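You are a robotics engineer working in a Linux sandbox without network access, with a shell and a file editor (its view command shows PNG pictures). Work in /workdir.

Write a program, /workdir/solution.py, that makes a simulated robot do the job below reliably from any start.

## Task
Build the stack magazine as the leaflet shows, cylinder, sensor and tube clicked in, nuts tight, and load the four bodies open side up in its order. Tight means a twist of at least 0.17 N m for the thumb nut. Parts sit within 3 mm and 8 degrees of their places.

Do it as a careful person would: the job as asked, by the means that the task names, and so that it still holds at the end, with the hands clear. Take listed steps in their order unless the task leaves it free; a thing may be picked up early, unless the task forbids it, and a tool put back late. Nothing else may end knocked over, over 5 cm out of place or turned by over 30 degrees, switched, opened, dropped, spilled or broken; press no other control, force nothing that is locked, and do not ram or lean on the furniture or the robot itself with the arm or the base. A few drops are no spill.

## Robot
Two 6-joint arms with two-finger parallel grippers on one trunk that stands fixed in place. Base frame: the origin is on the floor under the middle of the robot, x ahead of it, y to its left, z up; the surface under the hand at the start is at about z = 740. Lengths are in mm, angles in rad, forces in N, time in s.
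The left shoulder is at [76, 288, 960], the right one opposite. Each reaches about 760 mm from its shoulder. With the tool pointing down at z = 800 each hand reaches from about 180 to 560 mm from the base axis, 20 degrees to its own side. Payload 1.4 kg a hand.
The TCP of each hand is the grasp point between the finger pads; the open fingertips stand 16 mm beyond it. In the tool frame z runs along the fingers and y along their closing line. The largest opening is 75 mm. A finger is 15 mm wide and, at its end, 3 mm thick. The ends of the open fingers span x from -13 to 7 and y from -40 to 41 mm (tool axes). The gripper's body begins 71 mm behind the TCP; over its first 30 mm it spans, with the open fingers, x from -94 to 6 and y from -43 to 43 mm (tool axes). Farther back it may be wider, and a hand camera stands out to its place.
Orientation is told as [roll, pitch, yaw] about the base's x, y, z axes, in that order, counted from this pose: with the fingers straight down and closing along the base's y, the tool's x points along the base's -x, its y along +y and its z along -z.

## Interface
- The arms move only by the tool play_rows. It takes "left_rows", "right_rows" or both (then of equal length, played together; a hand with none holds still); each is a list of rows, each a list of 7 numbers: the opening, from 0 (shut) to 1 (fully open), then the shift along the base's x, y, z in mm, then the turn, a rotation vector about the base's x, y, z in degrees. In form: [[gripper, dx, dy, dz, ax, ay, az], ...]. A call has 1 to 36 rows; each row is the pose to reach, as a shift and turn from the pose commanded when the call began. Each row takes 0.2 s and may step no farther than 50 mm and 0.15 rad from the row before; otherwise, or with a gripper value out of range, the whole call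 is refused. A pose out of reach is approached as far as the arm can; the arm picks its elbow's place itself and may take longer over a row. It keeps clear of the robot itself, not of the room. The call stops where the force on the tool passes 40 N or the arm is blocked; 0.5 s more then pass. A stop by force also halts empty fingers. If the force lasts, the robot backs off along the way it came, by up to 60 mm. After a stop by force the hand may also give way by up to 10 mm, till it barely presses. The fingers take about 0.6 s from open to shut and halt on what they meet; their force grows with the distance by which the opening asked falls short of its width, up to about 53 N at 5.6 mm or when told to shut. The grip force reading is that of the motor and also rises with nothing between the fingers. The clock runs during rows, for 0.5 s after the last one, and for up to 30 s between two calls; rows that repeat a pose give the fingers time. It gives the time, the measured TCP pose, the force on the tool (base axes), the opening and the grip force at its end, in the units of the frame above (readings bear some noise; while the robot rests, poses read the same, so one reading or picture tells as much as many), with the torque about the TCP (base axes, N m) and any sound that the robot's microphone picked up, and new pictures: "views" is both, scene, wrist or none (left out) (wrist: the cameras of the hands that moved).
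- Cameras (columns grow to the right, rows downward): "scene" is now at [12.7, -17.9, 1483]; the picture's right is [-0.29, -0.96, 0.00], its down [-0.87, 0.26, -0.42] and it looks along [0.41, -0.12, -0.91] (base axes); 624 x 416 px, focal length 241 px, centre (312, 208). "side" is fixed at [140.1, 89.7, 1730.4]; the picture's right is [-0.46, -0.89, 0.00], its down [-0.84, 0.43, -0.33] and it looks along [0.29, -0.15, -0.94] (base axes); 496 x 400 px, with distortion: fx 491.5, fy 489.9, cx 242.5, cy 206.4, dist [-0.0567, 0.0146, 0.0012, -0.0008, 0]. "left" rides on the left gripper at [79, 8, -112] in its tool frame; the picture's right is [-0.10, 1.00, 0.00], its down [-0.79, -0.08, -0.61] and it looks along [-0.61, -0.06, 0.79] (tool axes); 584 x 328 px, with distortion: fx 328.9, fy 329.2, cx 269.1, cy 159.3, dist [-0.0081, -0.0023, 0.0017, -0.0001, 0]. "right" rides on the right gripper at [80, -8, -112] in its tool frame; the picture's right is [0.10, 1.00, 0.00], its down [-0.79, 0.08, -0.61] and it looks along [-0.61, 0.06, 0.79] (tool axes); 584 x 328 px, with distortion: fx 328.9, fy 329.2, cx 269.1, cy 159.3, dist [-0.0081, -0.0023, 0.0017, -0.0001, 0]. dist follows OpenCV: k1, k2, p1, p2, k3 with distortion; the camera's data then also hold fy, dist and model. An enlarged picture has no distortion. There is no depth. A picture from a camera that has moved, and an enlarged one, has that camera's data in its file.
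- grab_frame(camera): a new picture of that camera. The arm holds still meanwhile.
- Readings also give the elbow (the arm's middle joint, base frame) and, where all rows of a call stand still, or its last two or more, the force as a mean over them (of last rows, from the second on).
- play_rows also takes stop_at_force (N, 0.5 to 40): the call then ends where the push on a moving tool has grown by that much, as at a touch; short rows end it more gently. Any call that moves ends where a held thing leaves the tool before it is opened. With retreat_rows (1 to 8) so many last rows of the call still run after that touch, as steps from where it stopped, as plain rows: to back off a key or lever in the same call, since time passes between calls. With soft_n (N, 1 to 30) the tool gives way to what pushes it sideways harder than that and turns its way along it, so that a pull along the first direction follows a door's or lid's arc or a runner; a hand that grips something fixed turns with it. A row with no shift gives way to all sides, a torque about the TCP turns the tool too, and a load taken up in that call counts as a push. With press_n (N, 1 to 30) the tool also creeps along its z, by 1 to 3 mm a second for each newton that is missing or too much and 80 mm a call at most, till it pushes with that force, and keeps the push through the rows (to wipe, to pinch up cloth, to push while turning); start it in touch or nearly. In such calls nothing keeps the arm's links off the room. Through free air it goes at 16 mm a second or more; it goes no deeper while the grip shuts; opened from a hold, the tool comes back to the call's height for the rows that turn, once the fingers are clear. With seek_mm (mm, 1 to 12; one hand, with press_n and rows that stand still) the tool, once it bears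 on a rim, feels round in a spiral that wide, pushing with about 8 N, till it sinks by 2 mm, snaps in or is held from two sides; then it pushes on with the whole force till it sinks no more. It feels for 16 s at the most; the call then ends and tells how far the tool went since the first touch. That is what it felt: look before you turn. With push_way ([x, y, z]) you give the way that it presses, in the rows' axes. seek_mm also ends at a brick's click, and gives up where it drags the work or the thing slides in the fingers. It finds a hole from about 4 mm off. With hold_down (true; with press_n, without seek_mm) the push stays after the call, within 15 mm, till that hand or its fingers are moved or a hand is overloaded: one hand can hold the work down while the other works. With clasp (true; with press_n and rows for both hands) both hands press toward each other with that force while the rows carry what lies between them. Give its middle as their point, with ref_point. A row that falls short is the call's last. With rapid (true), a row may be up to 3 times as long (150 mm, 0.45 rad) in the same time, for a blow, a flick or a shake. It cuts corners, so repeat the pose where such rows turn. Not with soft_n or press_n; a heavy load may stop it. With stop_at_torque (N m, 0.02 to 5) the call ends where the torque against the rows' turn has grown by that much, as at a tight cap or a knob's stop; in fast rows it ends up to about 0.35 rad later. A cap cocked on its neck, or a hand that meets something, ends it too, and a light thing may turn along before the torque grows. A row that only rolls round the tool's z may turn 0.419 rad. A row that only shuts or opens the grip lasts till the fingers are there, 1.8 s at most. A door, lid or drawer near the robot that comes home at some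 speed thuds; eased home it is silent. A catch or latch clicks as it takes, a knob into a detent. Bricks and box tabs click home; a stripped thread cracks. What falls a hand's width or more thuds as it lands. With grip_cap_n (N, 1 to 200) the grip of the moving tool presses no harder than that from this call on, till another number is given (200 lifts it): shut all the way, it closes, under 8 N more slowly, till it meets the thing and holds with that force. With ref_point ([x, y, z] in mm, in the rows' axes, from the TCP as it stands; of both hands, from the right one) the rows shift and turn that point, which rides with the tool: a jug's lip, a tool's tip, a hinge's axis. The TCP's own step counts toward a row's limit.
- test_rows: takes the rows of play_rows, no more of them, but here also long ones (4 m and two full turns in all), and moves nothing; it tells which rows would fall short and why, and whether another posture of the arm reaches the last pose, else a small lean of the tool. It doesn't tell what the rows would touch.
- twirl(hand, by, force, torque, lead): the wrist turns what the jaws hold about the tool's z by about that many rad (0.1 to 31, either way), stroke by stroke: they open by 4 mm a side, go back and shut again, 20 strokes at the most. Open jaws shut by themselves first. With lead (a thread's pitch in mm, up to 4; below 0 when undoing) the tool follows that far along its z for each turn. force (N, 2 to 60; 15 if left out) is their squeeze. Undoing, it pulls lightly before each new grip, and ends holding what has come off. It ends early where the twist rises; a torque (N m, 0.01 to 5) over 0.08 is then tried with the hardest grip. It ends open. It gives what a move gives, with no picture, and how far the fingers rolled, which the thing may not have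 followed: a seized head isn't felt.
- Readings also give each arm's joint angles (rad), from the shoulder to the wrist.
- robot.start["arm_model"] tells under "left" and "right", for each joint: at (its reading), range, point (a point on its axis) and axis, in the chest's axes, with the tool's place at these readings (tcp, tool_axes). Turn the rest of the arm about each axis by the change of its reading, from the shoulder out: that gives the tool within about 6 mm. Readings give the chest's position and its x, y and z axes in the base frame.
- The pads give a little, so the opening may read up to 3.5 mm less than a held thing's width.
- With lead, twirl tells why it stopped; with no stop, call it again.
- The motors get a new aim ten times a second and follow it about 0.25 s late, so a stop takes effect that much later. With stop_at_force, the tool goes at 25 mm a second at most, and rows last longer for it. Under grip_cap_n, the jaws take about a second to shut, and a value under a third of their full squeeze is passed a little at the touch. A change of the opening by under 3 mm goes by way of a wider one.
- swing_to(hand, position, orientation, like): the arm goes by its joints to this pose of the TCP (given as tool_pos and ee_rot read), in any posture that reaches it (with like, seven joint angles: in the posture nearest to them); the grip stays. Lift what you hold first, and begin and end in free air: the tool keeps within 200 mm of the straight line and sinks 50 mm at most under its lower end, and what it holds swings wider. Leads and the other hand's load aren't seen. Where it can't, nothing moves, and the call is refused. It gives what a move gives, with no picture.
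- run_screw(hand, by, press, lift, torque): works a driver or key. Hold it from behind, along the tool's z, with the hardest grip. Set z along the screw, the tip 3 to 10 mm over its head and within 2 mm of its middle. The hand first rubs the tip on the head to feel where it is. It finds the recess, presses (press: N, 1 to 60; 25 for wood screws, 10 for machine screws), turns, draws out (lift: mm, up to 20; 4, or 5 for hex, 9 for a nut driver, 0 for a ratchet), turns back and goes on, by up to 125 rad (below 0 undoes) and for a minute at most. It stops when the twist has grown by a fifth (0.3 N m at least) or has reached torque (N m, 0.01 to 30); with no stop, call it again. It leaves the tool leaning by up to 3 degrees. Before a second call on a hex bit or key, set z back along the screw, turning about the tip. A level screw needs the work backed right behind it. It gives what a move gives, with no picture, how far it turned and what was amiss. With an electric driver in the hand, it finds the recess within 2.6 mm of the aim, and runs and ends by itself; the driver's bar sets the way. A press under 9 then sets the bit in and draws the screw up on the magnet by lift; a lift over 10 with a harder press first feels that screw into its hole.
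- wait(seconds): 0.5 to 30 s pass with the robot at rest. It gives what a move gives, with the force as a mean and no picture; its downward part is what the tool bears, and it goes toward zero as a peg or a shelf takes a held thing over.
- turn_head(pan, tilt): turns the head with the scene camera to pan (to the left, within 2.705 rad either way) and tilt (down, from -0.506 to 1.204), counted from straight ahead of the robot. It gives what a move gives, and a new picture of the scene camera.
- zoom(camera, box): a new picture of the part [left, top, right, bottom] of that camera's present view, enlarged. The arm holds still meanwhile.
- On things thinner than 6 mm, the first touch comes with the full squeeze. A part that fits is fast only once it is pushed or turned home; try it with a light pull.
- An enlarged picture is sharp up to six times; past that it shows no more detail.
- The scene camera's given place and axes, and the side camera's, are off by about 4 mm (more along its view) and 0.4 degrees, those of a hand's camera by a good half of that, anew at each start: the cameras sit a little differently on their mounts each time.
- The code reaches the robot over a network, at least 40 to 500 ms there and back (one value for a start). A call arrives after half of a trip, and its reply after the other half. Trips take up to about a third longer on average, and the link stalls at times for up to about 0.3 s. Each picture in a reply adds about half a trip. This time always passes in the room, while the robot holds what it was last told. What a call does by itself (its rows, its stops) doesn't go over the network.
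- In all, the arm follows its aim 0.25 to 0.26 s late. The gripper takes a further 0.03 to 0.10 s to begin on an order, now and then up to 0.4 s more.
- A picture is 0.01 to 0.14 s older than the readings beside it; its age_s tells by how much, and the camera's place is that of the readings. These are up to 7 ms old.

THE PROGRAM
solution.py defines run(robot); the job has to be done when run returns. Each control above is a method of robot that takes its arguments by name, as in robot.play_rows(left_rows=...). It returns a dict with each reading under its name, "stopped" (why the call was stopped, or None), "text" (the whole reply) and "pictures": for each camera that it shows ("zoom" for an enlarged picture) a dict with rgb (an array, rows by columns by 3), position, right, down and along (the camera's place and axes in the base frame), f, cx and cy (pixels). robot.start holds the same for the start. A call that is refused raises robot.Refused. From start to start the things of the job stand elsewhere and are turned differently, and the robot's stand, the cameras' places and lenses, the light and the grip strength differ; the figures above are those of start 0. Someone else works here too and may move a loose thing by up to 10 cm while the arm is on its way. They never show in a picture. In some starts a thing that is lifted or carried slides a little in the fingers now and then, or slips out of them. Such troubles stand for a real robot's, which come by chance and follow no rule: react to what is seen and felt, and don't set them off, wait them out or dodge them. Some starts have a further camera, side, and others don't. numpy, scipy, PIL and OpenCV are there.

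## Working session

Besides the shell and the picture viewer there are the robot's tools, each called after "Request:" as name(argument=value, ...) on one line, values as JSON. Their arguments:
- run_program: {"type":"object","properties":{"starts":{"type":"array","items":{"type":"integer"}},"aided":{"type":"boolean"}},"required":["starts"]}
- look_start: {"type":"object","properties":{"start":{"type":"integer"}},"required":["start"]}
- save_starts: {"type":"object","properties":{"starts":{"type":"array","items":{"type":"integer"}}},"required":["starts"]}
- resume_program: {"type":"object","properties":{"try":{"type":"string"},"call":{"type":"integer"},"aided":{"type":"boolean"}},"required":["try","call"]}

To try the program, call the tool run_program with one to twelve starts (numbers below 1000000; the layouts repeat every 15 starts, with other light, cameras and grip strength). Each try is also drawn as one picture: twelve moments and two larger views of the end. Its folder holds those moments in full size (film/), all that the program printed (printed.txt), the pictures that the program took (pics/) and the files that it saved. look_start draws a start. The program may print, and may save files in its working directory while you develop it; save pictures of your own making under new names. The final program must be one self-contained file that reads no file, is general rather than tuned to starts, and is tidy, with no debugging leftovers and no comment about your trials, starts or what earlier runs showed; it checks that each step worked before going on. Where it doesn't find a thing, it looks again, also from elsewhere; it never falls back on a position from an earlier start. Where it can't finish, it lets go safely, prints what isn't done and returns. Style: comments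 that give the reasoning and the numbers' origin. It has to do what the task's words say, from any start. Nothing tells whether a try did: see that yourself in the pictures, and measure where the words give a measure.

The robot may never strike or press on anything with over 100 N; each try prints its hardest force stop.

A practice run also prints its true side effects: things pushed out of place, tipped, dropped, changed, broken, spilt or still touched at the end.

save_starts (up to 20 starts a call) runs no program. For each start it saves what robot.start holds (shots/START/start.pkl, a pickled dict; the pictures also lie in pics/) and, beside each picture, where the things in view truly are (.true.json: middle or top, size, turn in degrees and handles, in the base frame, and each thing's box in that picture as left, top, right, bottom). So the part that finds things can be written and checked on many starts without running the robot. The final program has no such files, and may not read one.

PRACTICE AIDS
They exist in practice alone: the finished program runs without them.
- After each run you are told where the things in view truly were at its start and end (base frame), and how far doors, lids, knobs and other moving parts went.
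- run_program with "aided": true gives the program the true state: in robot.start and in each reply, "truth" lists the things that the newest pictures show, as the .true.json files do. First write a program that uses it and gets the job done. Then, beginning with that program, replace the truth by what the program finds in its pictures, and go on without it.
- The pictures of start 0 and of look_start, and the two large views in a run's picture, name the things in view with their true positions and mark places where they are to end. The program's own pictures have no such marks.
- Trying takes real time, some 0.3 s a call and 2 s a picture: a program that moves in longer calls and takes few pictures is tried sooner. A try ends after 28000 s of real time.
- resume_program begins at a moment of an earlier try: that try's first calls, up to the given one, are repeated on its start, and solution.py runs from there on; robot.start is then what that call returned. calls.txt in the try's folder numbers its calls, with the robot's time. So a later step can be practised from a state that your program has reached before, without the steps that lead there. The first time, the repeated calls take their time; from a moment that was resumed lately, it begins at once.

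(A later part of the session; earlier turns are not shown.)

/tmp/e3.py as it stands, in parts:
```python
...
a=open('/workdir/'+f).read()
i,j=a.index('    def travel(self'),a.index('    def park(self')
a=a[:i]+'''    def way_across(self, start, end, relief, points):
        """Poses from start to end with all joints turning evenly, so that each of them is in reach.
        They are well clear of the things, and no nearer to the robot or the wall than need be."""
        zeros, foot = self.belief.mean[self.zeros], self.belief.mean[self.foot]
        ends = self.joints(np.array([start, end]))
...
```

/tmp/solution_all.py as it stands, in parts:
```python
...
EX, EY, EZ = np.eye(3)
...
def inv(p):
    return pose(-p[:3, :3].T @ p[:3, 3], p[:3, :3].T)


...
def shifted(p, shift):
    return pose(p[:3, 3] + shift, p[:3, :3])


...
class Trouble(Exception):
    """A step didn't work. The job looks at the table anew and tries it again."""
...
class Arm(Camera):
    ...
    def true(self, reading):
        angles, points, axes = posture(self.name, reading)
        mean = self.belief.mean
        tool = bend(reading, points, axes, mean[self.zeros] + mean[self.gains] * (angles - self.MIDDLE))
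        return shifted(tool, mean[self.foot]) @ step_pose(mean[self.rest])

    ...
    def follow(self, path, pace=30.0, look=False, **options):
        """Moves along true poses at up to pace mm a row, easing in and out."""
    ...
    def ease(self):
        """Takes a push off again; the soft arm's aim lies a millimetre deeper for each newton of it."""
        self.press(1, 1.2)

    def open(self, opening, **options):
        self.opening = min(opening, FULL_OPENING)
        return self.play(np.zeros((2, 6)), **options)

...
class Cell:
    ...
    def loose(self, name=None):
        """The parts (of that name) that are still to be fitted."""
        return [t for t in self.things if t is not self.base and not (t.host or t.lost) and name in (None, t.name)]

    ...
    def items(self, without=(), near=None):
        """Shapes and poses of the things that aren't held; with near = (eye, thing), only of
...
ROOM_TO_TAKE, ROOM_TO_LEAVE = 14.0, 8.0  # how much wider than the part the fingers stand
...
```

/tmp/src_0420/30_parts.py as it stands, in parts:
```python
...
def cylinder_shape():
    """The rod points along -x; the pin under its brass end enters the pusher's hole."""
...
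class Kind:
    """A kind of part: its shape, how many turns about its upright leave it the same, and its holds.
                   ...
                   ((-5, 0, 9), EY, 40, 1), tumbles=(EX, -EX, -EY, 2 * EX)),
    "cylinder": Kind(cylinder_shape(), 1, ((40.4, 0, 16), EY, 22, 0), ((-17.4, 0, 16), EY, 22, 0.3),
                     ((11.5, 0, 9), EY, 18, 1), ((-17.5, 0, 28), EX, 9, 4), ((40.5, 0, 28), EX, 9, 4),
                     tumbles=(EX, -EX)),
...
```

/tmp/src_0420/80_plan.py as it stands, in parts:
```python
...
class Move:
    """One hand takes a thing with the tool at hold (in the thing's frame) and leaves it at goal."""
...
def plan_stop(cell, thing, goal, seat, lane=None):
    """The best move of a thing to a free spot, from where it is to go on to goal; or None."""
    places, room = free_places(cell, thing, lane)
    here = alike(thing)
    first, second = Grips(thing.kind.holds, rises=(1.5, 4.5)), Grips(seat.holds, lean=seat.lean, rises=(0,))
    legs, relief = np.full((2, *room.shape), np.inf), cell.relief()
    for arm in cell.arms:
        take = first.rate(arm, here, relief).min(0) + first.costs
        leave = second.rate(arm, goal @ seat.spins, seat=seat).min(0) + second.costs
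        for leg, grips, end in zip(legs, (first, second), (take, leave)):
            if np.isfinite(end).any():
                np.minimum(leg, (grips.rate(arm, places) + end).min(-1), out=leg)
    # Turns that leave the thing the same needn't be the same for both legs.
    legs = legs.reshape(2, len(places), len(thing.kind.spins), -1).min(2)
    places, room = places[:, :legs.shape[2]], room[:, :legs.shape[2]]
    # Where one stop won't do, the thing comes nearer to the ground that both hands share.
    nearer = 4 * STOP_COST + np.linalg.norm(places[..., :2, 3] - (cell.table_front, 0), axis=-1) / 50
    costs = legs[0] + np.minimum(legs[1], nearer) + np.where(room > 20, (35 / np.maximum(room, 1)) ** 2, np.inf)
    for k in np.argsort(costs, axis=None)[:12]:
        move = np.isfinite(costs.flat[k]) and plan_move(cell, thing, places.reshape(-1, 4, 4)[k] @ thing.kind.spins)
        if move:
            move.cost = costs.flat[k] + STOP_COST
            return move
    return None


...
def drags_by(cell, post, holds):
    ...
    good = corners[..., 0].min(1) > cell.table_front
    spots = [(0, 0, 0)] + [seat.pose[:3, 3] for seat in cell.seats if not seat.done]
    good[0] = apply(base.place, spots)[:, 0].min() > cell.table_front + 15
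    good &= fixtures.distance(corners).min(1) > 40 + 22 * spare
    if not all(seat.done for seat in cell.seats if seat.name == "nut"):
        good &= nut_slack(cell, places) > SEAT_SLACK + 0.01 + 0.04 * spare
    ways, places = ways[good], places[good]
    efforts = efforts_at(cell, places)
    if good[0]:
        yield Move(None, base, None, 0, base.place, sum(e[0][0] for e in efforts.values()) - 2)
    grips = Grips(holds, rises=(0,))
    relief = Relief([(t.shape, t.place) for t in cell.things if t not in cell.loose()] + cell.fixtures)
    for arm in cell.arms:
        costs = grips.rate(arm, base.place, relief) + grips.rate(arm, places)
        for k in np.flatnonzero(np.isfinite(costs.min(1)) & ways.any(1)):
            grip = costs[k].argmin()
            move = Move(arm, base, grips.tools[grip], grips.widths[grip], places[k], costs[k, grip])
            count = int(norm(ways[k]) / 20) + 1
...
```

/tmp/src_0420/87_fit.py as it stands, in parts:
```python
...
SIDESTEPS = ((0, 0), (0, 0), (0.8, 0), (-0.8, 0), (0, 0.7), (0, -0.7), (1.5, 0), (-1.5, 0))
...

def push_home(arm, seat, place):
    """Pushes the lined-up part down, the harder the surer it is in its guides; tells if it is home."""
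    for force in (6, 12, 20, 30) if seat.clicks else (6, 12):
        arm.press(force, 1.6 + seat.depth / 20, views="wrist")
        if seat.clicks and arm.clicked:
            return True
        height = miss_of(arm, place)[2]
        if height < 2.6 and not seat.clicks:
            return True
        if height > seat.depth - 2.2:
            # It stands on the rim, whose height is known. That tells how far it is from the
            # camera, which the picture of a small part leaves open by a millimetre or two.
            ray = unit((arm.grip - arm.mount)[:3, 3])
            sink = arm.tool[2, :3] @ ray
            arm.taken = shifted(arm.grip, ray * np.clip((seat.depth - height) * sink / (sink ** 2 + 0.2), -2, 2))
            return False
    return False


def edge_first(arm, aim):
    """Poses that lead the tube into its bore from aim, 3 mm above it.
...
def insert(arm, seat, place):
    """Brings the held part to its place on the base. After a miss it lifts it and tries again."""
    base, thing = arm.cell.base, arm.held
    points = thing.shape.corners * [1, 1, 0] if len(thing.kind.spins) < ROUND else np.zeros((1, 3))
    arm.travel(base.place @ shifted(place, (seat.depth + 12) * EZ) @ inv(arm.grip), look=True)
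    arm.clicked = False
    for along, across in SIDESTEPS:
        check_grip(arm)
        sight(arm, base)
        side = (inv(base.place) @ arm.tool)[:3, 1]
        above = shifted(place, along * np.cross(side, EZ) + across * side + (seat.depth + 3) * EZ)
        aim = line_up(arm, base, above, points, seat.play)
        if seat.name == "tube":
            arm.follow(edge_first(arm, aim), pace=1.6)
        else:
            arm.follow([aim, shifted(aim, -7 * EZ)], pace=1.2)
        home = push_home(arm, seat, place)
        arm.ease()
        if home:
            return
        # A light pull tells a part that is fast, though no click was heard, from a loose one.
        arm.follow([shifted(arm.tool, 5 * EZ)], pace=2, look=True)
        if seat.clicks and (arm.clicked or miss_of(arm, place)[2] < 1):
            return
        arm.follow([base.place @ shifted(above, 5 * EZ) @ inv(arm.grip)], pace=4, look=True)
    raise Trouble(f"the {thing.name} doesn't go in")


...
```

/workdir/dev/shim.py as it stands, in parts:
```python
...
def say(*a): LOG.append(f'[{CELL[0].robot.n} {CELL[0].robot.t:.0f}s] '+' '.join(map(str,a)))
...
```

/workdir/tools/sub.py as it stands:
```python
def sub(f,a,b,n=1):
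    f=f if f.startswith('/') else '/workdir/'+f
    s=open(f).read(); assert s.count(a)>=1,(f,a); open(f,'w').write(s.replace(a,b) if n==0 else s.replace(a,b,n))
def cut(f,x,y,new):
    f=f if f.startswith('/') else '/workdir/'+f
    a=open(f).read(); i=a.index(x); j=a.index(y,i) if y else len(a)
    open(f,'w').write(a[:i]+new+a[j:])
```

View /workdir/runs/055_start94/film.png

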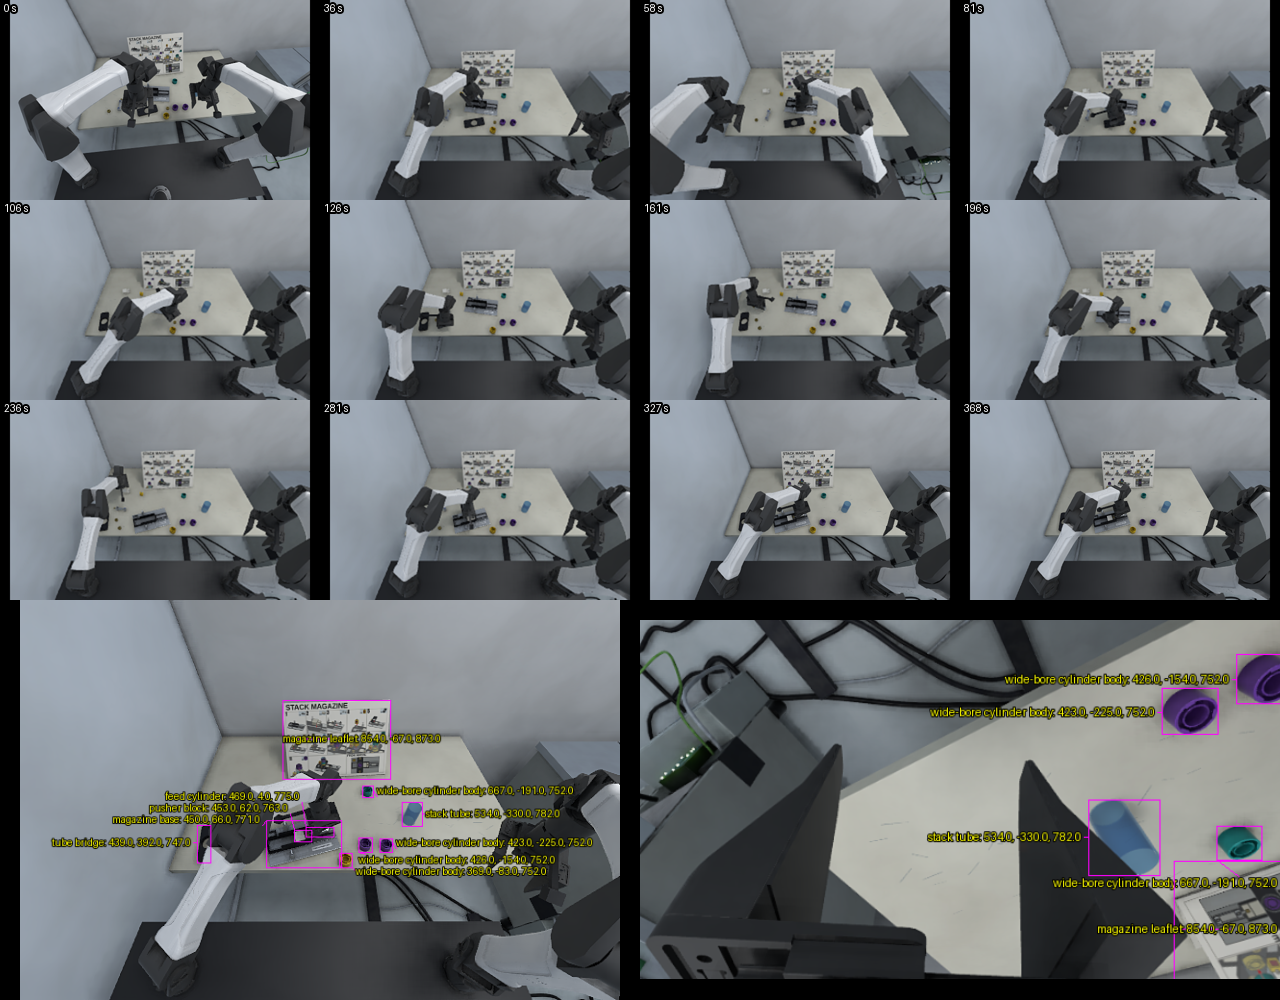

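```bash
cd /workdir; ls runs/055_start94 runs/055_start94/pics runs/055_start94/film | head -60; cat src/50_arm.py | sed -n 60,129p; cat src/60_world.py | sed -n 60,131p
```

```text
runs/055_start94:
calls.txt
film
film.png
log.pkl
pics
printed.txt
solution.py
trace.txt

runs/055_start94/film:
00_0s.png
01_36s.png
02_58s.png
03_81s.png
04_106s.png
05_126s.png
06_161s.png
07_196s.png
08_236s.png
09_281s.png
10_327s.png
11_368s.png

runs/055_start94/pics:
135_left.json
135_left.png
136_left.json
136_left.png
137_right.json
137_right.png
138_scene.json
138_scene.png
139_left.json
139_left.png
141_left.json
141_left.png
143_left.json
143_left.png
145_left.json
145_left.png
148_left.json
148_left.png
150_left.json
150_left.png
152_left.json
152_left.png
154_left.json
154_left.png
157_left.json
157_left.png
160_left.json
160_left.png
162_left.json
162_left.png

def detours():
    """Turns of the joints that lift the hand, draw it in or swing it away from the wall but keep its
    lean, to be added at the two ends of a sweep; the least come first."""
    turns = [np.array([swing, -lift, elbow, lift - elbow, 0, 0]) for swing in (0, -0.1, -0.25)
             for lift in (0.05, 0.1, 0.2, 0.3, 0.45, 0.6, 0.8) for elbow in (0, -0.1, 0.15, -0.3, 0.35, -0.6, 0.6)]
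    pairs = [(first * turn, second * turn) for turn in turns for first, second in ((1, 0), (0, 1), (1, 1))]
    return [np.zeros((2, 6))] + sorted(pairs, key=lambda pair: np.abs(pair)[:, :3].sum())


def bend(tool, points, axes, turns):
    """The tool's pose after the joints have turned by so much."""
    for point, axis, turn in zip(points[::-1], axes[::-1], turns[::-1]):
        turning = rot(turn * axis)
        tool = pose(point - turning @ point, turning) @ tool
    return tool


# ---------------------------------------------------------------------------
# The hand, in the tool's frame.
# ---------------------------------------------------------------------------

FULL_OPENING = 75.0
# A finger's cross sections, fitted to its outline in the hand's pictures: z, the x of its far
# edge, and its thickness. The edge on the camera's side is straight.
FINGER_SECTIONS = ((15.4, -4.7, 2.7), (6.7, -13.5, 4.35), (-10.8, -25.5, 7.35),
                   (-47.5, -54.8, 22.7), (-52.0, -75.0, 28.0))
FINGER_EDGE = 5.9


def hand_shape(opening):
    s = Shape(1.5)
    s.box((-104, 3), (-70, 70), (-85, -59), "finger")
    s.points, s.tangents = s.points[:0], s.tangents[:0]  # the palm only hides things
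    for way in (-1, 1):
        pad = way * opening / 2
        rings = [np.array([(FINGER_EDGE, pad, z), (x, pad, z), (x, pad + way * thick, z),
                           (FINGER_EDGE, pad + way * thick, z)]) for z, x, thick in FINGER_SECTIONS]
        for lower, upper in zip(rings, rings[1:]):
            s.loft(lower, upper, "finger")
    return s


def hand_points(opening):
    """Points that hem in the hand: on the fingertips, on the fingers' roots, and on the rest."""
    def fingers(heights, spacing):
        points = []
        for z in heights:
            far = np.interp(-z, (-16, -7, 11, 44, 58), (-7, -15, -28, -60, -104))
            thick = np.interp(-z, (-16, -7, 11, 52), (3, 4.4, 7.4, 28))
            points += itertools.product(np.linspace(far, 7, int((7 - far) / spacing) + 2),
                                        np.outer((-1, 1), (opening / 2, opening / 2 + thick)).flat, [z])
        return np.array(points)

    palm = list(itertools.product(np.linspace(-104, 8, 7), np.linspace(-68, 68, 8), [-58]))
    camera = list(itertools.product((70, 86, 102), (-24, 0, 24), (-102, -130)))
    wrist = [(-44, 0, z) + radius * spokes(EZ, 20) for z, radius in ((-145, 60), (-160, 85), (-230, 85))]
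    return fingers(range(16, -12, -3), 4), fingers(range(-17, -53, -7), 8), np.vstack([palm, camera, *wrist])


def trunk_room(hand, tools):
    """How far the hand's corners are from where the robot would refuse to go: from the plate that
    it stands on, the arm's own foot and the head's mast, whose sizes were felt out with test_rows,
    and from the other, parked hand, of which the bulky wrist keeps 95 mm clear."""
    corners = [(0, -40, 10), (0, 40, 10), *itertools.product((-95, 0), (-45, 45), [-70]), (95, 0, -115), WRIST_IN_TOOL]
    x, y, z = np.moveaxis(apply(tools, corners), -1, 0)
    foot = np.hypot(x - SHOULDERS[hand][0], y - SHOULDERS[hand][1])
    beside = np.abs(apply(inv(PARKS[HANDS[hand == "left"]]) @ tools, corners)[..., :2]) - (104, 68)
    other = np.linalg.norm(np.maximum(beside, 0), axis=-1) - np.r_[np.ones(7), 95]
    return np.min([np.maximum(x - 190, z - 910), foot - 75, np.hypot(x, y) - 100, other], axis=(0, -1))
    def lay(self, place, shift, turn):
        """Notes a new place on the table, good to that shift and turn."""
        self.host = self.seat = None
        self.lost = False
        self.rest = pose((0, 0, place[2, 3]), place[:3, :3])
        self.belief.fade(self.block, 0, (shift, shift, turn))
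        self.belief.mean[self.block[:2]] = place[:2, 3]

    def doubt(self, shift, turn):
        self.belief.fade((self.host or self).block, 1, (shift, shift, turn))

    @property
    def place(self):
        if self.host:
            return self.host.place @ self.seat
        x, y, yaw = self.belief.mean[self.block]
        return flat_pose(x, y, 0, yaw) @ self.rest

    @property
    def corners(self):
        return apply(self.place, self.shape.corners)

    def slopes(self):
        """How the thing moves in the room with each of the belief's unknowns."""
        if self.host:
            return self.host.slopes()
        out = np.zeros((6, len(self.belief.mean)))
        out[:, self.block] = adjoint(pose((*self.belief.mean[self.block[:2]], 0)))[:, [0, 1, 5]]
        return out


class Relief:
    """A map, in mm squares, of how high things stand. What is free in it can be reached from above."""

    ORIGIN, SIZE = np.array([150, -600]), (800, 1150)
    # Room to spare (beside, beneath) for the fingertips, the fingers' roots and the rest of the hand.
    MARGINS = ((2, 1.5), (6, 4), (14, 8))

    def __init__(self, items, least=0):
        self.top = np.full(self.SIZE, TABLE_Z, np.float32)
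        hulls = [apply(place, solid.corners) for shape, place in items for solid in shape.solids]
        for corners in sorted(hulls, key=lambda corners: corners[:, 2].max()):
            cells = np.rint(outline_of(corners) - self.ORIGIN).astype(np.int32)
            cv2.fillConvexPoly(self.top, cells[:, ::-1].copy(), float(corners[:, 2].max()))
        np.maximum(self.top, TABLE_Z + least, out=self.top)

    def layers(self):
        discs = (cv2.getStructuringElement(cv2.MORPH_ELLIPSE, (2 * side + 1,) * 2) for side, _ in self.MARGINS)
        return [cv2.dilate(self.top, disc) + beneath for disc, (_, beneath) in zip(discs, self.MARGINS)]

    def distances(self):
        return cv2.distanceTransform(np.uint8(self.top <= TABLE_Z), cv2.DIST_L2, 5)

    def look_up(self, layer, points):
        cells = np.clip(np.rint(points[..., :2] - self.ORIGIN).astype(int), 0, np.subtract(self.SIZE, 1))
        return layer[cells[..., 0], cells[..., 1]]

    def distance(self, points):
        """How far each point lies beside the nearest thing."""
        return self.look_up(self.distances, points)

    @in_batches
    def clearance(self, tools, groups):
        """How far the tool could sink from each pose; groups has its points for each margin."""
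        room = []
        for layer, points in zip(self.layers, groups):
            if len(points):
                points = apply(tools, points)
                room.append((points[..., 2] - self.look_up(layer, points)).min(-1))
        return np.min(room, 0)
```

```bash
cd /workdir; export OMP_NUM_THREADS=1; sed -n 1,200p tools/lib.py | grep -n "^def " ; cat > /tmp/t1.py <<'E'
exec(open('/workdir/tools/lib.py').read())
import pickle
s,log,m=pickle.load(open('/workdir/runs/055_start94/log.pkl','rb'))
ims=[cv2.imdecode(r['pictures']['left']['rgb'],1) for n,k,r in log if 'left' in r.get('pictures',{})]
print(len(ims),ims[0].shape)
out=np.vstack([cv2.resize(i[40:300,120:460],None,fx=3,fy=3,interpolation=cv2.INTER_CUBIC) for i in (ims[1],ims[-3])])
cv2.imwrite('/tmp/a.png',cv2.cvtColor(np.clip(out.astype(float)**0.7*255**0.3,0,255).astype(np.uint8),cv2.COLOR_RGB2BGR))
E
python3 /tmp/t1.py
```

```text
7:def loadlog(n):
9:def bright(rgb,g=0.6): return ((np.clip(rgb,0,255)/255.)**g*255).astype('u1')[...,::-1].copy()
10:def draw(view,items,sc=2,g=0.6,crop=False,others=()):
24:def tile(ims,cols,f='/tmp/a.png',w=None):
30:def truth_pose(t):
32:def opened(d):
38:def opened(d):
46:def cell_at(start,marks,call):
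54:def arm_at(cell,log,call):
58:def stepf(p): s=pose_step(p); return f'{s[:3].round(1)} {(s[3:]/DEG).round(1)}'
59:def fmt(p): return f'{p[:3,3].round(1)} yaw {yaw_of(p)/DEG:.1f} tilt {tilt_of(p)/DEG:.1f}'
60:def drawfit(fit,sc=2,g=0.6):
65:def mosaic_at(log,call):
78:def replay_at(start,log,marks,call):
12 (328, 584, 3)
```

View /tmp/a.png

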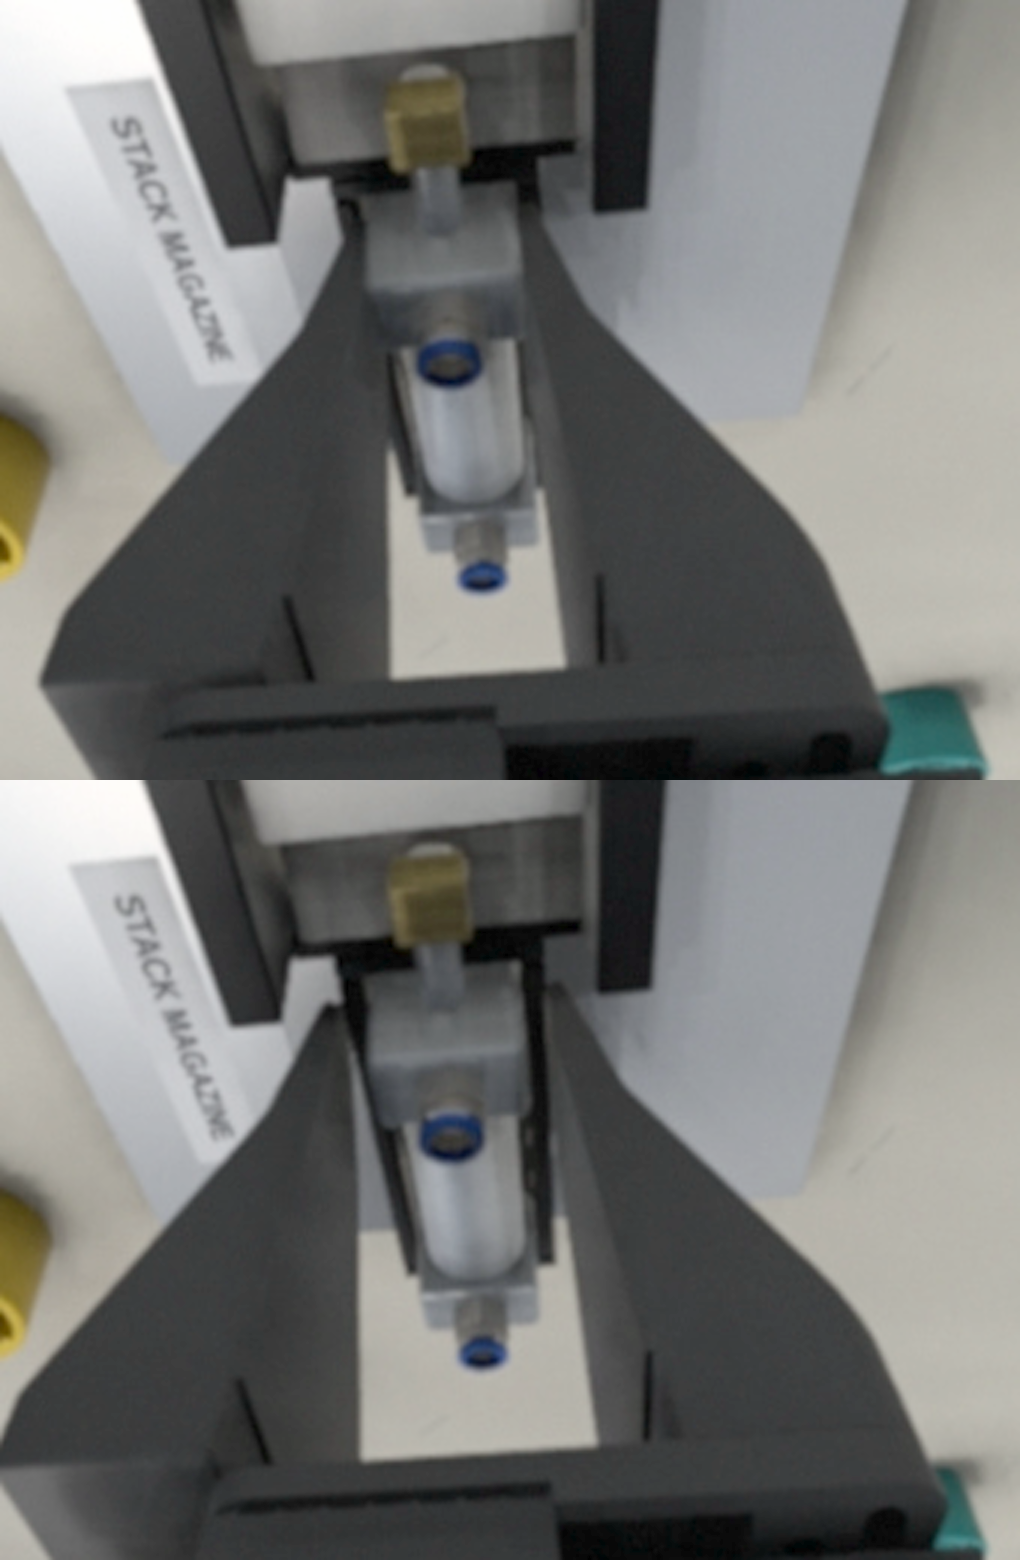

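```bash
cd /workdir; cat > /tmp/e.py <<'E'
exec(open('/workdir/tools/sub.py').read())
sub('src/30_parts.py','''    "cylinder": Kind(cylinder_shape(), 1, ((40.4, 0, 16), EY, 22, 0), ((-17.4, 0, 16), EY, 22, 0.3),
''','''    # The cylinder is held high, or the fingertips would bear on its pocket's rim before it clicks in.
    "cylinder": Kind(cylinder_shape(), 1, ((40.4, 0, 19.5), EY, 22, 0), ((-17.4, 0, 19.5), EY, 22, 0.3),
''')
sub('src/87_fit.py','''def push_home(arm, seat, place):''','''def grip_higher(arm):
    """Takes hold 3 mm higher up on a part that stands in its guides, in case the fingertips bear on them."""
    place = arm.tool @ arm.grip
    arm.ease()
    arm.open(arm.width + ROOM_TO_LEAVE)
    arm.follow([shifted(arm.tool, 3 * EZ)], pace=1)
    arm.open(0)
    arm.taken = arm.grip = inv(arm.tool) @ place


def push_home(arm, seat, place):''')
sub('src/87_fit.py','''            return False
    return False
''','''            return False
        if height < 2.6 and force == 12:  # twice what a catch needs
            grip_higher(arm)
    return False
''')
cut('src/87_fit.py','''        arm.ease()
        if home:''','''    raise Trouble(f"the {thing.name} doesn't go in")''','''        arm.ease()
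        if home or (seat.clicks and arm.clicked):
            return
        arm.follow([shifted(arm.tool, 5 * EZ)], pace=2)
        arm.follow([base.place @ shifted(above, 5 * EZ) @ inv(arm.grip)], pace=4, look=True)
''')
sub('src/87_fit.py','''    arm.clicked = False
    for along, across in SIDESTEPS:
''','''    for along, across in SIDESTEPS:
        arm.clicked = False
''')
E
cat tools/sub.py; python3 /tmp/e.py; sed -n 20,100p src/87_fit.py
cat > dev/e_cyl.py <<'E'
def work(cell,attempt):
    base=cell.base; arm=cell.arms[0]; arm.opening=0
    cyl=cell.loose('cylinder')[0]; seat=cell.seats[1]
    def state(tag):
        r=cell.robot.grab_frame(camera=arm.name)
        t=[t for t in cell.robot.truth if t['name'] in('feed cylinder',)]
        say('>>>',tag,[(q['centre'],q['foot_top_z'],q['yaw'],q['tilt']) for q in t],arm.reply['left_wrist_force'],arm.reply['left_tool_pos'],arm.reply.get('heard'))
    arm.held=cyl; arm.taken=arm.grip=inv(arm.tool)@base.place@shifted(seat.pose,0.7*EZ); arm.clicked=False
    state('start')
    say(push_home(arm,seat,seat.pose))
    state('end')
    raise Enough
E
tools/build.sh dev/shim.py dev/state.py dev/e_cyl.py dev/trace.py
```

```text
def sub(f,a,b,n=1):
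    f=f if f.startswith('/') else '/workdir/'+f
    s=open(f).read(); assert s.count(a)>=1,(f,a); open(f,'w').write(s.replace(a,b) if n==0 else s.replace(a,b,n))
def cut(f,x,y,new):
    f=f if f.startswith('/') else '/workdir/'+f
    a=open(f).read(); i=a.index(x); j=a.index(y,i) if y else len(a)
    open(f,'w').write(a[:i]+new+a[j:])


def grip_higher(arm):
    """Takes hold 3 mm higher up on a part that stands in its guides, in case the fingertips bear on them."""
    place = arm.tool @ arm.grip
    arm.ease()
    arm.open(arm.width + ROOM_TO_LEAVE)
    arm.follow([shifted(arm.tool, 3 * EZ)], pace=1)
    arm.open(0)
    arm.taken = arm.grip = inv(arm.tool) @ place


def push_home(arm, seat, place):
    """Pushes the lined-up part down, the harder the surer it is in its guides; tells if it is home."""
    for force in (6, 12, 20, 30) if seat.clicks else (6, 12):
        arm.press(force, 1.6 + seat.depth / 20, views="wrist")
        if seat.clicks and arm.clicked:
            return True
        height = miss_of(arm, place)[2]
        if height < 2.6 and not seat.clicks:
            return True
        if height > seat.depth - 2.2:
            # It stands on the rim, whose height is known. That tells how far it is from the
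            # camera, which the picture of a small part leaves open by a millimetre or two.
            ray = unit((arm.grip - arm.mount)[:3, 3])
            sink = arm.tool[2, :3] @ ray
            arm.taken = shifted(arm.grip, ray * np.clip((seat.depth - height) * sink / (sink ** 2 + 0.2), -2, 2))
            return False
        if height < 2.6 and force == 12:  # twice what a catch needs
            grip_higher(arm)
    return False


def edge_first(arm, aim):
    """Poses that lead the tube into its bore from aim, 3 mm above it.

    The bore leaves it only 0.5 mm a side. Tipped by 9 degrees, its low edge dips 4 mm into the
    bore. It is pushed that way while it barely rests on the rim, or it would wedge there; the
    soft arm's aim goes 7 mm too far, so that the bore's wall centres it. Then it is set upright.
    """
    bottom, level = (aim @ arm.grip)[:3, 3], unit(aim[:3, 1] * [1, 1, 0])
    steps = ((-4, 3, 9), (-4, -3.5, 9), (7, -4.5, 9), (7, -9.5, 9), (4.5, -10, 5), (0.5, -10.5, 0))
    ways = [[pose(bottom + ahead * np.cross(axis, EZ) + up * EZ, rot(tip * DEG * axis)) @ pose(-bottom) @ aim
             for ahead, up, tip in steps] for axis in (level, -level)]
    return max(ways, key=lambda way: arm.slack(np.array(way)).min())


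def insert(arm, seat, place):
    """Brings the held part to its place on the base. After a miss it lifts it and tries again."""
    base, thing = arm.cell.base, arm.held
    points = thing.shape.corners * [1, 1, 0] if len(thing.kind.spins) < ROUND else np.zeros((1, 3))
    arm.travel(base.place @ shifted(place, (seat.depth + 12) * EZ) @ inv(arm.grip), look=True)
    for along, across in SIDESTEPS:
        arm.clicked = False
        check_grip(arm)
        sight(arm, base)
        side = (inv(base.place) @ arm.tool)[:3, 1]
        above = shifted(place, along * np.cross(side, EZ) + across * side + (seat.depth + 3) * EZ)
        aim = line_up(arm, base, above, points, seat.play)
        if seat.name == "tube":
            arm.follow(edge_first(arm, aim), pace=1.6)
        else:
            arm.follow([aim, shifted(aim, -7 * EZ)], pace=1.2)
        home = push_home(arm, seat, place)
        arm.ease()
        if home or (seat.clicks and arm.clicked):
            return
        arm.follow([shifted(arm.tool, 5 * EZ)], pace=2)
        arm.follow([base.place @ shifted(above, 5 * EZ) @ inv(arm.grip)], pace=4, look=True)
    raise Trouble(f"the {thing.name} doesn't go in")


def push_to_stop(arm):
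    """Slides the held pusher to the end of its channel, where its hole meets the cylinder's pin."""
    base, start = arm.cell.base, arm.tool
    way = base.place[:3, 0]
    for pushed in (4, 6.5, 9, 11.5):
        arm.follow([shifted(arm.tool, (4 if pushed == 4 else 2.5) * way)], pace=1, look=True)
        base.doubt(1, 0.5 * DEG)
        sight(arm, base)
        if (inv(base.place) @ arm.tool @ arm.grip)[0, 3] > PUSHER_STOP - 1.2:
```

Request:
resume_program(try="054_start94", call=105, aided=true)

```text
start 94: the program ran to its end; ended at 349 s after 13 calls; force stops 0; side effects: mg base is still touched; mg cylinder is still touched; picture: runs/056_start94/film.png
truly, at the start (base frame, mm): magazine base middle [571.0, -11.0, 771.0], turned -99.0 degrees; pusher block middle [719.0, 284.0, 751.0], turned -75.0 degrees; tube bridge middle [427.0, 42.0, 747.0], turned 10.0 degrees; wide-bore cylinder body middle [426.0, -154.0, 752.0], turned 1.0 degrees; wide-bore cylinder body middle [369.0, -83.0, 752.0], turned 146.0 degrees; wide-bore cylinder body middle [667.0, -191.0, 752.0], turned 147.0 degrees; wide-bore cylinder body middle [423.0, -225.0, 752.0], turned 133.0 degrees; feed cylinder middle [494.0, 232.0, 756.0], turned 174.0 degrees; light sensor middle [681.0, 152.0, 761.0], turned 77.0 degrees; thumb nut middle [430.0, -101.0, 746.0], turned 86.0 degrees; thumb nut middle [449.0, 308.0, 746.0], turned 156.0 degrees; stack tube middle [534.0, -330.0, 782.0], turned 79.0 degrees
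truly, at the end (base frame, mm): magazine base middle [450.0, 66.0, 771.0], turned -74.0 degrees; pusher block middle [453.0, 62.0, 763.0], turned -74.0 degrees; tube bridge middle [439.0, 392.0, 747.0], turned 100.0 degrees; wide-bore cylinder body middle [426.0, -154.0, 752.0], turned 1.0 degrees; wide-bore cylinder body middle [369.0, -83.0, 752.0], turned 146.0 degrees; wide-bore cylinder body middle [667.0, -191.0, 752.0], turned 147.0 degrees; wide-bore cylinder body middle [423.0, -225.0, 752.0], turned 133.0 degrees; feed cylinder middle [469.0, 4.0, 775.0], turned -74.0 degrees; light sensor middle [681.0, 152.0, 761.0], turned 77.0 degrees; thumb nut middle [449.0, 308.0, 746.0], turned 156.0 degrees; stack tube middle [534.0, -330.0, 782.0], turned 79.0 degrees; magazine leaflet middle [854.0, -67.0, 873.0], turned -86.0 degrees
calls 108 t 347.4
```

```bash
cd /workdir; cat runs/056_start94/trace.txt | cut -c1-320
```

```text
[99 0s] >>> start [([469.0, 4.0, 776.0], [760.0, 793.0], -74.0, 1)] [1.6, -2.7, 8.3] [460.6, 23.1, 781.8] None
[100 330s]     at [ 1.6 -0.1  1.3] [-0.  -0.1 -0.1] F [-2.7, 0.5, 7.2]
[101 334s]     at [ 1.6 -0.1  1.4] [ 0.2 -0.4 -0.1] F [-0.3, -0.4, 14.4]
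[102 337s]     eased [-5.1, 2.6, 4.8]
[106 344s]     at [ 2.1 -1.3  0.2] [ 0.3 -0.4 -0.1] F [-2.7, 1.1, 20.7]
[107 347s]     fit left base sup 0.74 innov [-3.7 -1.3 -5.7] [-0.4  0.4  0.1]
[107 347s]     at [ 2.2 -1.3 -0. ] [ 0.2 -0.2 -0.1] F [-2.5, 2.8, 29.3]
[107 347s] False
[108 347s] >>> end [([469.0, 4.0, 775.0], [759.0, 792.0], -74.0, 0)] [-2.5, 2.8, 29.3] [458.6, 24.3, 775.7] None
```

```bash
cd /workdir; python3 - <<'E'
import pickle
for run in ('056_start94',):
    s,log,m=pickle.load(open(f'/workdir/runs/{run}/log.pkl','rb'))
    for n,k,r in log:
        c=[t for t in r.get('truth',[]) if t['name']=='feed cylinder']
        print(n,{a:b for a,b in k.items() if a in('press_n','camera')},r.get('left_tool_pos'),r.get('left_wrist_force'),r.get('left_gripper_width'),c and (c[0]['foot_top_z'],c[0]['tilt']))
E
grep -h "still touched" -r runs/*/printed.txt | head
```

```text
grab_frame {'camera': 'left'} None None None ([760.0, 793.0], 1)
grab_frame {'camera': 'right'} None None None ([760.0, 793.0], 1)
grab_frame {'camera': 'scene'} None None None ([760.0, 793.0], 1)
grab_frame {'camera': 'left'} None None None ([760.0, 793.0], 1)
play_rows {'press_n': 6} [460.5, 23.0, 781.6] [-2.7, 0.5, 7.2] 21.3 ([760.0, 793.0], 1)
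play_rows {'press_n': 12} [460.7, 23.8, 780.8] [-0.3, -0.4, 14.4] 21.3 ([760.0, 793.0], 0)
play_rows {'press_n': 1} [461.0, 23.4, 782.3] [-5.1, 2.6, 4.8] 21.3 ([760.0, 793.0], 0)
play_rows {} [463.3, 22.8, 782.3] [-2.4, 1.6, 3.5] 29.3 ([759.0, 791.0], 0)
play_rows {} [463.5, 23.0, 782.9] [-3.3, 2.5, 0.9] 29.3 ([759.0, 791.0], 0)
play_rows {} [461.4, 22.5, 782.9] [-1.8, 1.1, 0.1] 21.3 ([759.0, 792.0], 1)
play_rows {'press_n': 20} [460.6, 23.3, 779.2] [-2.7, 1.1, 20.7] 21.3 ([759.0, 792.0], 0)
play_rows {'press_n': 30} [458.6, 24.3, 775.7] [-2.5, 2.8, 29.3] 21.3 ([759.0, 792.0], 0)
grab_frame {'camera': 'left'} None None None ([759.0, 792.0], 0)
```

```bash
cd /workdir; cat > /tmp/e.py <<'E'
exec(open('/workdir/tools/sub.py').read())
cut('src/87_fit.py','def grip_higher','def push_home','''def grip_higher(arm):
    """Takes hold 4 mm higher up on a part that stands in its guides, in case the fingertips bear on them."""
    arm.ease()
    tool = arm.tool
    arm.open(arm.width + ROOM_TO_LEAVE)
    for height in (8, 4):  # some of the first move only takes the last of the load off
        arm.follow([shifted(tool, height * EZ)], pace=2)
    arm.open(0)
    arm.taken = arm.grip = inv(arm.tool) @ tool @ arm.grip


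''')
E
python3 /tmp/e.py; tools/build.sh dev/shim.py dev/state.py dev/e_cyl.py dev/trace.py
```

```text
(no output)
```

Request:
resume_program(try="054_start94", call=105, aided=true)

```text
start 94: the program ran to its end; ended at 345 s after 13 calls; force stops 0; side effects: mg cylinder is still touched; picture: runs/057_start94/film.png
truly, at the start (base frame, mm): magazine base middle [571.0, -11.0, 771.0], turned -99.0 degrees; pusher block middle [719.0, 284.0, 751.0], turned -75.0 degrees; tube bridge middle [427.0, 42.0, 747.0], turned 10.0 degrees; wide-bore cylinder body middle [426.0, -154.0, 752.0], turned 1.0 degrees; wide-bore cylinder body middle [369.0, -83.0, 752.0], turned 146.0 degrees; wide-bore cylinder body middle [667.0, -191.0, 752.0], turned 147.0 degrees; wide-bore cylinder body middle [423.0, -225.0, 752.0], turned 133.0 degrees; feed cylinder middle [494.0, 232.0, 756.0], turned 174.0 degrees; light sensor middle [681.0, 152.0, 761.0], turned 77.0 degrees; thumb nut middle [430.0, -101.0, 746.0], turned 86.0 degrees; thumb nut middle [449.0, 308.0, 746.0], turned 156.0 degrees; stack tube middle [534.0, -330.0, 782.0], turned 79.0 degrees
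truly, at the end (base frame, mm): magazine base middle [450.0, 66.0, 771.0], turned -74.0 degrees; pusher block middle [453.0, 62.0, 763.0], turned -74.0 degrees; tube bridge middle [439.0, 392.0, 747.0], turned 100.0 degrees; wide-bore cylinder body middle [426.0, -154.0, 752.0], turned 1.0 degrees; wide-bore cylinder body middle [369.0, -83.0, 752.0], turned 146.0 degrees; wide-bore cylinder body middle [667.0, -191.0, 752.0], turned 147.0 degrees; wide-bore cylinder body middle [423.0, -225.0, 752.0], turned 133.0 degrees; feed cylinder middle [468.0, 4.0, 774.0], turned -74.0 degrees; light sensor middle [681.0, 152.0, 761.0], turned 77.0 degrees; thumb nut middle [449.0, 308.0, 746.0], turned 156.0 degrees; stack tube middle [534.0, -330.0, 782.0], turned 79.0 degrees; magazine leaflet middle [854.0, -67.0, 873.0], turned -86.0 degrees
calls 108 t 344.6
```

```bash
cd /workdir; cat runs/057_start94/trace.txt | cut -c1-320;  python3 - <<'E'
import pickle
for run in ('057_start94',):
    s,log,m=pickle.load(open(f'/workdir/runs/{run}/log.pkl','rb'))
    for n,k,r in log:
        c=[t for t in r.get('truth',[]) if t['name']=='feed cylinder']
        print(n,{a:b for a,b in k.items() if a in('press_n','camera')},r.get('left_tool_pos'),r.get('left_wrist_force'),r.get('left_gripper_width'),c and (c[0]['foot_top_z'],c[0]['tilt']))
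E
```

```text
[99 0s] >>> start [([469.0, 4.0, 776.0], [760.0, 793.0], -74.0, 1)] [1.6, -2.7, 8.3] [460.6, 23.1, 781.8] None
[100 330s]     at [ 1.6 -0.1  1.3] [-0.  -0.1 -0.1] F [-2.7, 0.5, 7.2]
[101 334s]     at [ 1.6 -0.1  1.2] [ 0.  -0.1 -0.1] F [1.7, -1.8, 14.2]
[102 337s]     eased [-5.9, 3.3, 3.1]
[107 345s]    ~ snap 
[107 345s] True
[108 345s] >>> end [([468.0, 4.0, 774.0], [758.0, 790.0], -74.0, 0)] [0.3, -0.7, 20.8] [459.1, 23.3, 781.3] snap
grab_frame {'camera': 'left'} None None None ([760.0, 793.0], 1)
grab_frame {'camera': 'right'} None None None ([760.0, 793.0], 1)
grab_frame {'camera': 'scene'} None None None ([760.0, 793.0], 1)
grab_frame {'camera': 'left'} None None None ([760.0, 793.0], 1)
play_rows {'press_n': 6} [460.5, 23.0, 781.6] [-2.7, 0.5, 7.2] 21.3 ([760.0, 793.0], 1)
play_rows {'press_n': 12} [460.7, 23.6, 780.9] [1.7, -1.8, 14.2] 21.3 ([760.0, 793.0], 1)
play_rows {'press_n': 1} [461.0, 23.0, 782.3] [-5.9, 3.3, 3.1] 21.3 ([760.0, 793.0], 1)
play_rows {} [462.2, 23.1, 782.4] [2.5, -2.9, 6.4] 29.3 ([759.0, 791.0], 0)
play_rows {} [461.3, 23.3, 788.1] [-3.2, 1.7, -0.1] 29.3 ([759.0, 791.0], 0)
play_rows {} [460.6, 23.2, 785.7] [-2.7, 2.1, -0.5] 29.3 ([759.0, 791.0], 0)
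play_rows {} [459.9, 22.6, 785.6] [1.1, -1.0, 2.6] 21.3 ([759.0, 791.0], 0)
play_rows {'press_n': 20} [459.1, 23.3, 781.3] [0.3, -0.7, 20.8] 21.3 ([758.0, 790.0], 0)
grab_frame {'camera': 'left'} None None None ([758.0, 790.0], 0)
```

```bash
cd /workdir; export OMP_NUM_THREADS=1; cat > /tmp/e.py <<'E'
exec(open('/workdir/tools/sub.py').read())
sub('src/80_plan.py','''    for k in np.argsort(costs, axis=None)[:12]:''','''    # Within 100 mm of the wall a hand can't close across it, and someone may move the thing by as much.
    costs += (np.maximum(places[..., 1, 3] + 200 - cell.wall, 0) / 50) ** 2
    for k in np.argsort(costs, axis=None)[:12]:''')
sub('src/80_plan.py','''    if good[0]:
        yield Move(None, base, None, 0, base.place, sum(e[0][0] for e in efforts.values()) - 2)''','''    if good[0]:  # a drag has to be worth its while, the more so once parts have been fitted
        worth = 8 if cell.seats[0].done else 2
        yield Move(None, base, None, 0, base.place, sum(e[0][0] for e in efforts.values()) - worth)''')
E
python3 /tmp/e.py; python3 - <<'E'
import json,glob
fr=json.load(open('/workdir/tools/front.json')); print(str(fr)[:600])
for s in range(15):
    f=sorted(glob.glob(f'/workdir/shots/{s}/pics/*scene*.true.json'))
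    t=json.load(open(f[0])); t=t if isinstance(t,list) else t.get('things',t)
    print(s,[(q['centre'][:2],q.get('yaw')) for q in t if 'bridge' in q['name']],end='; ')
E
sed -n 1,60p tools/simplan.py
```

```text
{'0': [242.0, 500.0], '1': [240.0, 508.0], '2': [242.0, 444.0], '3': [290.0, 444.0], '4': [340.0, 494.0], '5': [238.0, 434.0], '6': [345, 446.0], '7': [240, 436.0], '8': [238.0, 436.0], '9': [346.0, 496.0], '10': [240.0, 490.0], '11': [290, 500.0], '12': [238.0, 452.0], '13': [290, 484.0], '14': [240, 450]}
0 [([356.0, 146.0], 164.0)]; 1 [([305.0, 72.0], -5.0)]; 2 [([449.0, 173.0], 168.0)]; 3 [([362.0, 70.0], -2.0)]; 4 [([427.0, 42.0], 10.0)]; 5 [([309.0, 27.0], -11.0)]; 6 [([412.0, 28.0], -46.0)]; 7 [([281.0, 45.0], -49.0)]; 8 [([378.0, 60.0], -6.0)]; 9 [([432.0, 22.0], -134.0)]; 10 [([330.0, 114.0], -120.0)]; 11 [([402.0, 169.0], 73.0)]; 12 [([338.0, 41.0], -1.0)]; 13 [([359.0, 57.0], 11.0)]; 14 [([312.0, 88.0], -26.0)]; exec(open('/workdir/tools/lib.py').read())
import json,time,traceback
NAMES={'magazine base':'base','pusher block':'pusher','tube bridge':'bridge','feed cylinder':'cylinder','light sensor':'sensor','thumb nut':'nut','stack tube':'tube','wide-bore cylinder body':'body'}
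FRONT=json.load(open('/workdir/tools/front.json'))
class R: pass
def make(s):
    r=R(); r.start=pickle.load(open(f'/workdir/shots/{s}/start.pkl','rb')); cell=Cell(r); th={}
    for f in glob.glob(f'/workdir/shots/{s}/pics/*.true.json'):
        for t in json.load(open(f))['things']: th[(t['name'],tuple(t['centre']))]=t
    cols=['purple','yellow','teal','purple']; cell.seats=seats_for(cols); leaf=None
    for t in th.values():
        if t['name'] in NAMES:
            n=NAMES[t['name']]
            if n=='body': n=cols.pop(0)+' body'
            cell.things.append(Thing(cell.belief,n)); cell.things[-1].lay(truth_pose(t),1,0.01)
            if n=='base': cell.base=cell.things[-1]
        else: leaf=truth_pose(t)
    front,left=FRONT[str(s%15)]
    if leaf is None: leaf=flat_pose(front+490,30,740,-np.pi/2)
    cell.easel=[(easel_shape(),leaf@pose((0,-89,0)))]
    cell.table_front=front; cell.wall=left
    return cell
STAT=[]
def _follow(self,path,**k):
    path=np.array(path); sl=self.slack(path); STAT.append((np.linalg.norm(np.diff(path[:,:3,3],axis=0),axis=1).sum(),path[:,2,3].max(),sl.min()))
    self.reading=self.reading_for(path[-1])
Arm.follow=_follow
def d(m): return f"{m.thing.name[:6]}:{m.arm.name[0]}{tilt_of(m.goal@m.hold@pose(axes=DOWN))/DEG:.0f}({m.cost:.1f})"
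def go(m,seat=None):
    arm=m.arm; tool=m.thing.place@m.hold; top=m.thing.corners[:,2].max(); arm.opening=arm.width=min(m.width+14,75)
    arm.travel(arm.raised(tool,max(top-tool[2,3]+28,30))); arm.follow([arm.tool,tool]); arm.opening=0; arm.width=m.width
    if m.thing.name!='base':
        arm.held=m.thing; arm.grip=inv(m.hold); arm.travel(arm.raised(m.goal@m.hold,seat.depth+12 if seat else 20))
    arm.held=None; arm.opening=arm.width=min(m.width+9,75); arm.follow([arm.tool,arm.raised(m.goal@m.hold,45)])
def sim(cell,tag):
    out=[]; t0=time.time(); STAT.clear()
    try:
        for arm in cell.arms: arm.park()
        for arm in cell.arms:
            for roll,height in ((0,150),(1.2,130),(-1.2,130)): arm.travel(arm.vantage(cell.base.place[:3,3],roll,height))
        for k in range(14):
            mv=plan_drag(cell)
            if not mv: break
            if in_lane(cell,mv):
                m=plan_aside(cell,mv,mv.goal); go(m); m.thing.lay(m.goal,1,1); out.append('aside '+d(m))
            else:
                if len(mv.path)>=9: mv.goal=mv.path[5]
                go(mv); cell.base.lay(mv.goal,1,1); out.append(f'drag {d(mv)} to {mv.goal[:2,3].round()} {yaw_of(mv.goal)/DEG:.0f}')
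        for seat in cell.seats:
            for k in range(6):
                m,end=plan_step(cell,seat); go(m,seat if end else None)
                if end:
                    seat.part=m.thing; m.thing.host,m.thing.seat=cell.base,inv(cell.base.place)@m.goal; out.append(d(m))
                    if 'body' in seat.name: m.thing.seat=pose((-45,0,13))
                    if 'nut' in seat.name: m.thing.seat=shifted(seat.pose,-8*EZ); out.append(str([len(arc_round(a,m.thing)) for a in cell.arms]))
                    break
                m.thing.lay(m.goal,1,1); out.append('STOP '+d(m))
            else: out.append('FAIL '+seat.name)
        for arm in cell.arms: arm.park()
    except Trouble as e: out.append('TROUBLE '+str(e))
```

```bash
cd /workdir; export OMP_NUM_THREADS=1; sed -n 60,80p tools/simplan.py; (timeout 500 python3 tools/simplan.py /tmp/p1.png 0 1 2 3 4 5 6 7 > /tmp/p1.txt 2>&1 &  timeout 500 python3 tools/simplan.py /tmp/p2.png 8 9 10 11 12 13 14 > /tmp/p2.txt 2>&1; wait); cat /tmp/p1.txt /tmp/p2.txt | cut -c1-520
```

```text
    except Trouble as e: out.append('TROUBLE '+str(e))
    S=np.array(STAT); print(tag,' | '.join(out),f'[{time.time()-t0:.0f}s] path max {S[:,0].max():.0f} sum {S[:,0].sum():.0f} zmax {S[:,1].max():.0f} slack {S[:,2].min():.3f}',flush=True)
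if __name__=='__main__':
    for s in map(int,sys.argv[1:]): sim(make(s),str(s))
Traceback (most recent call last):
  File "/workdir/tools/simplan.py", line 63, in <module>
    for s in map(int,sys.argv[1:]): sim(make(s),str(s))
             ~~~^^^^^^^^^^^^^^^^^^
ValueError: invalid literal for int() with base 10: '/tmp/p1.png'
Traceback (most recent call last):
  File "/workdir/tools/simplan.py", line 63, in <module>
    for s in map(int,sys.argv[1:]): sim(make(s),str(s))
             ~~~^^^^^^^^^^^^^^^^^^
ValueError: invalid literal for int() with base 10: '/tmp/p2.png'
```

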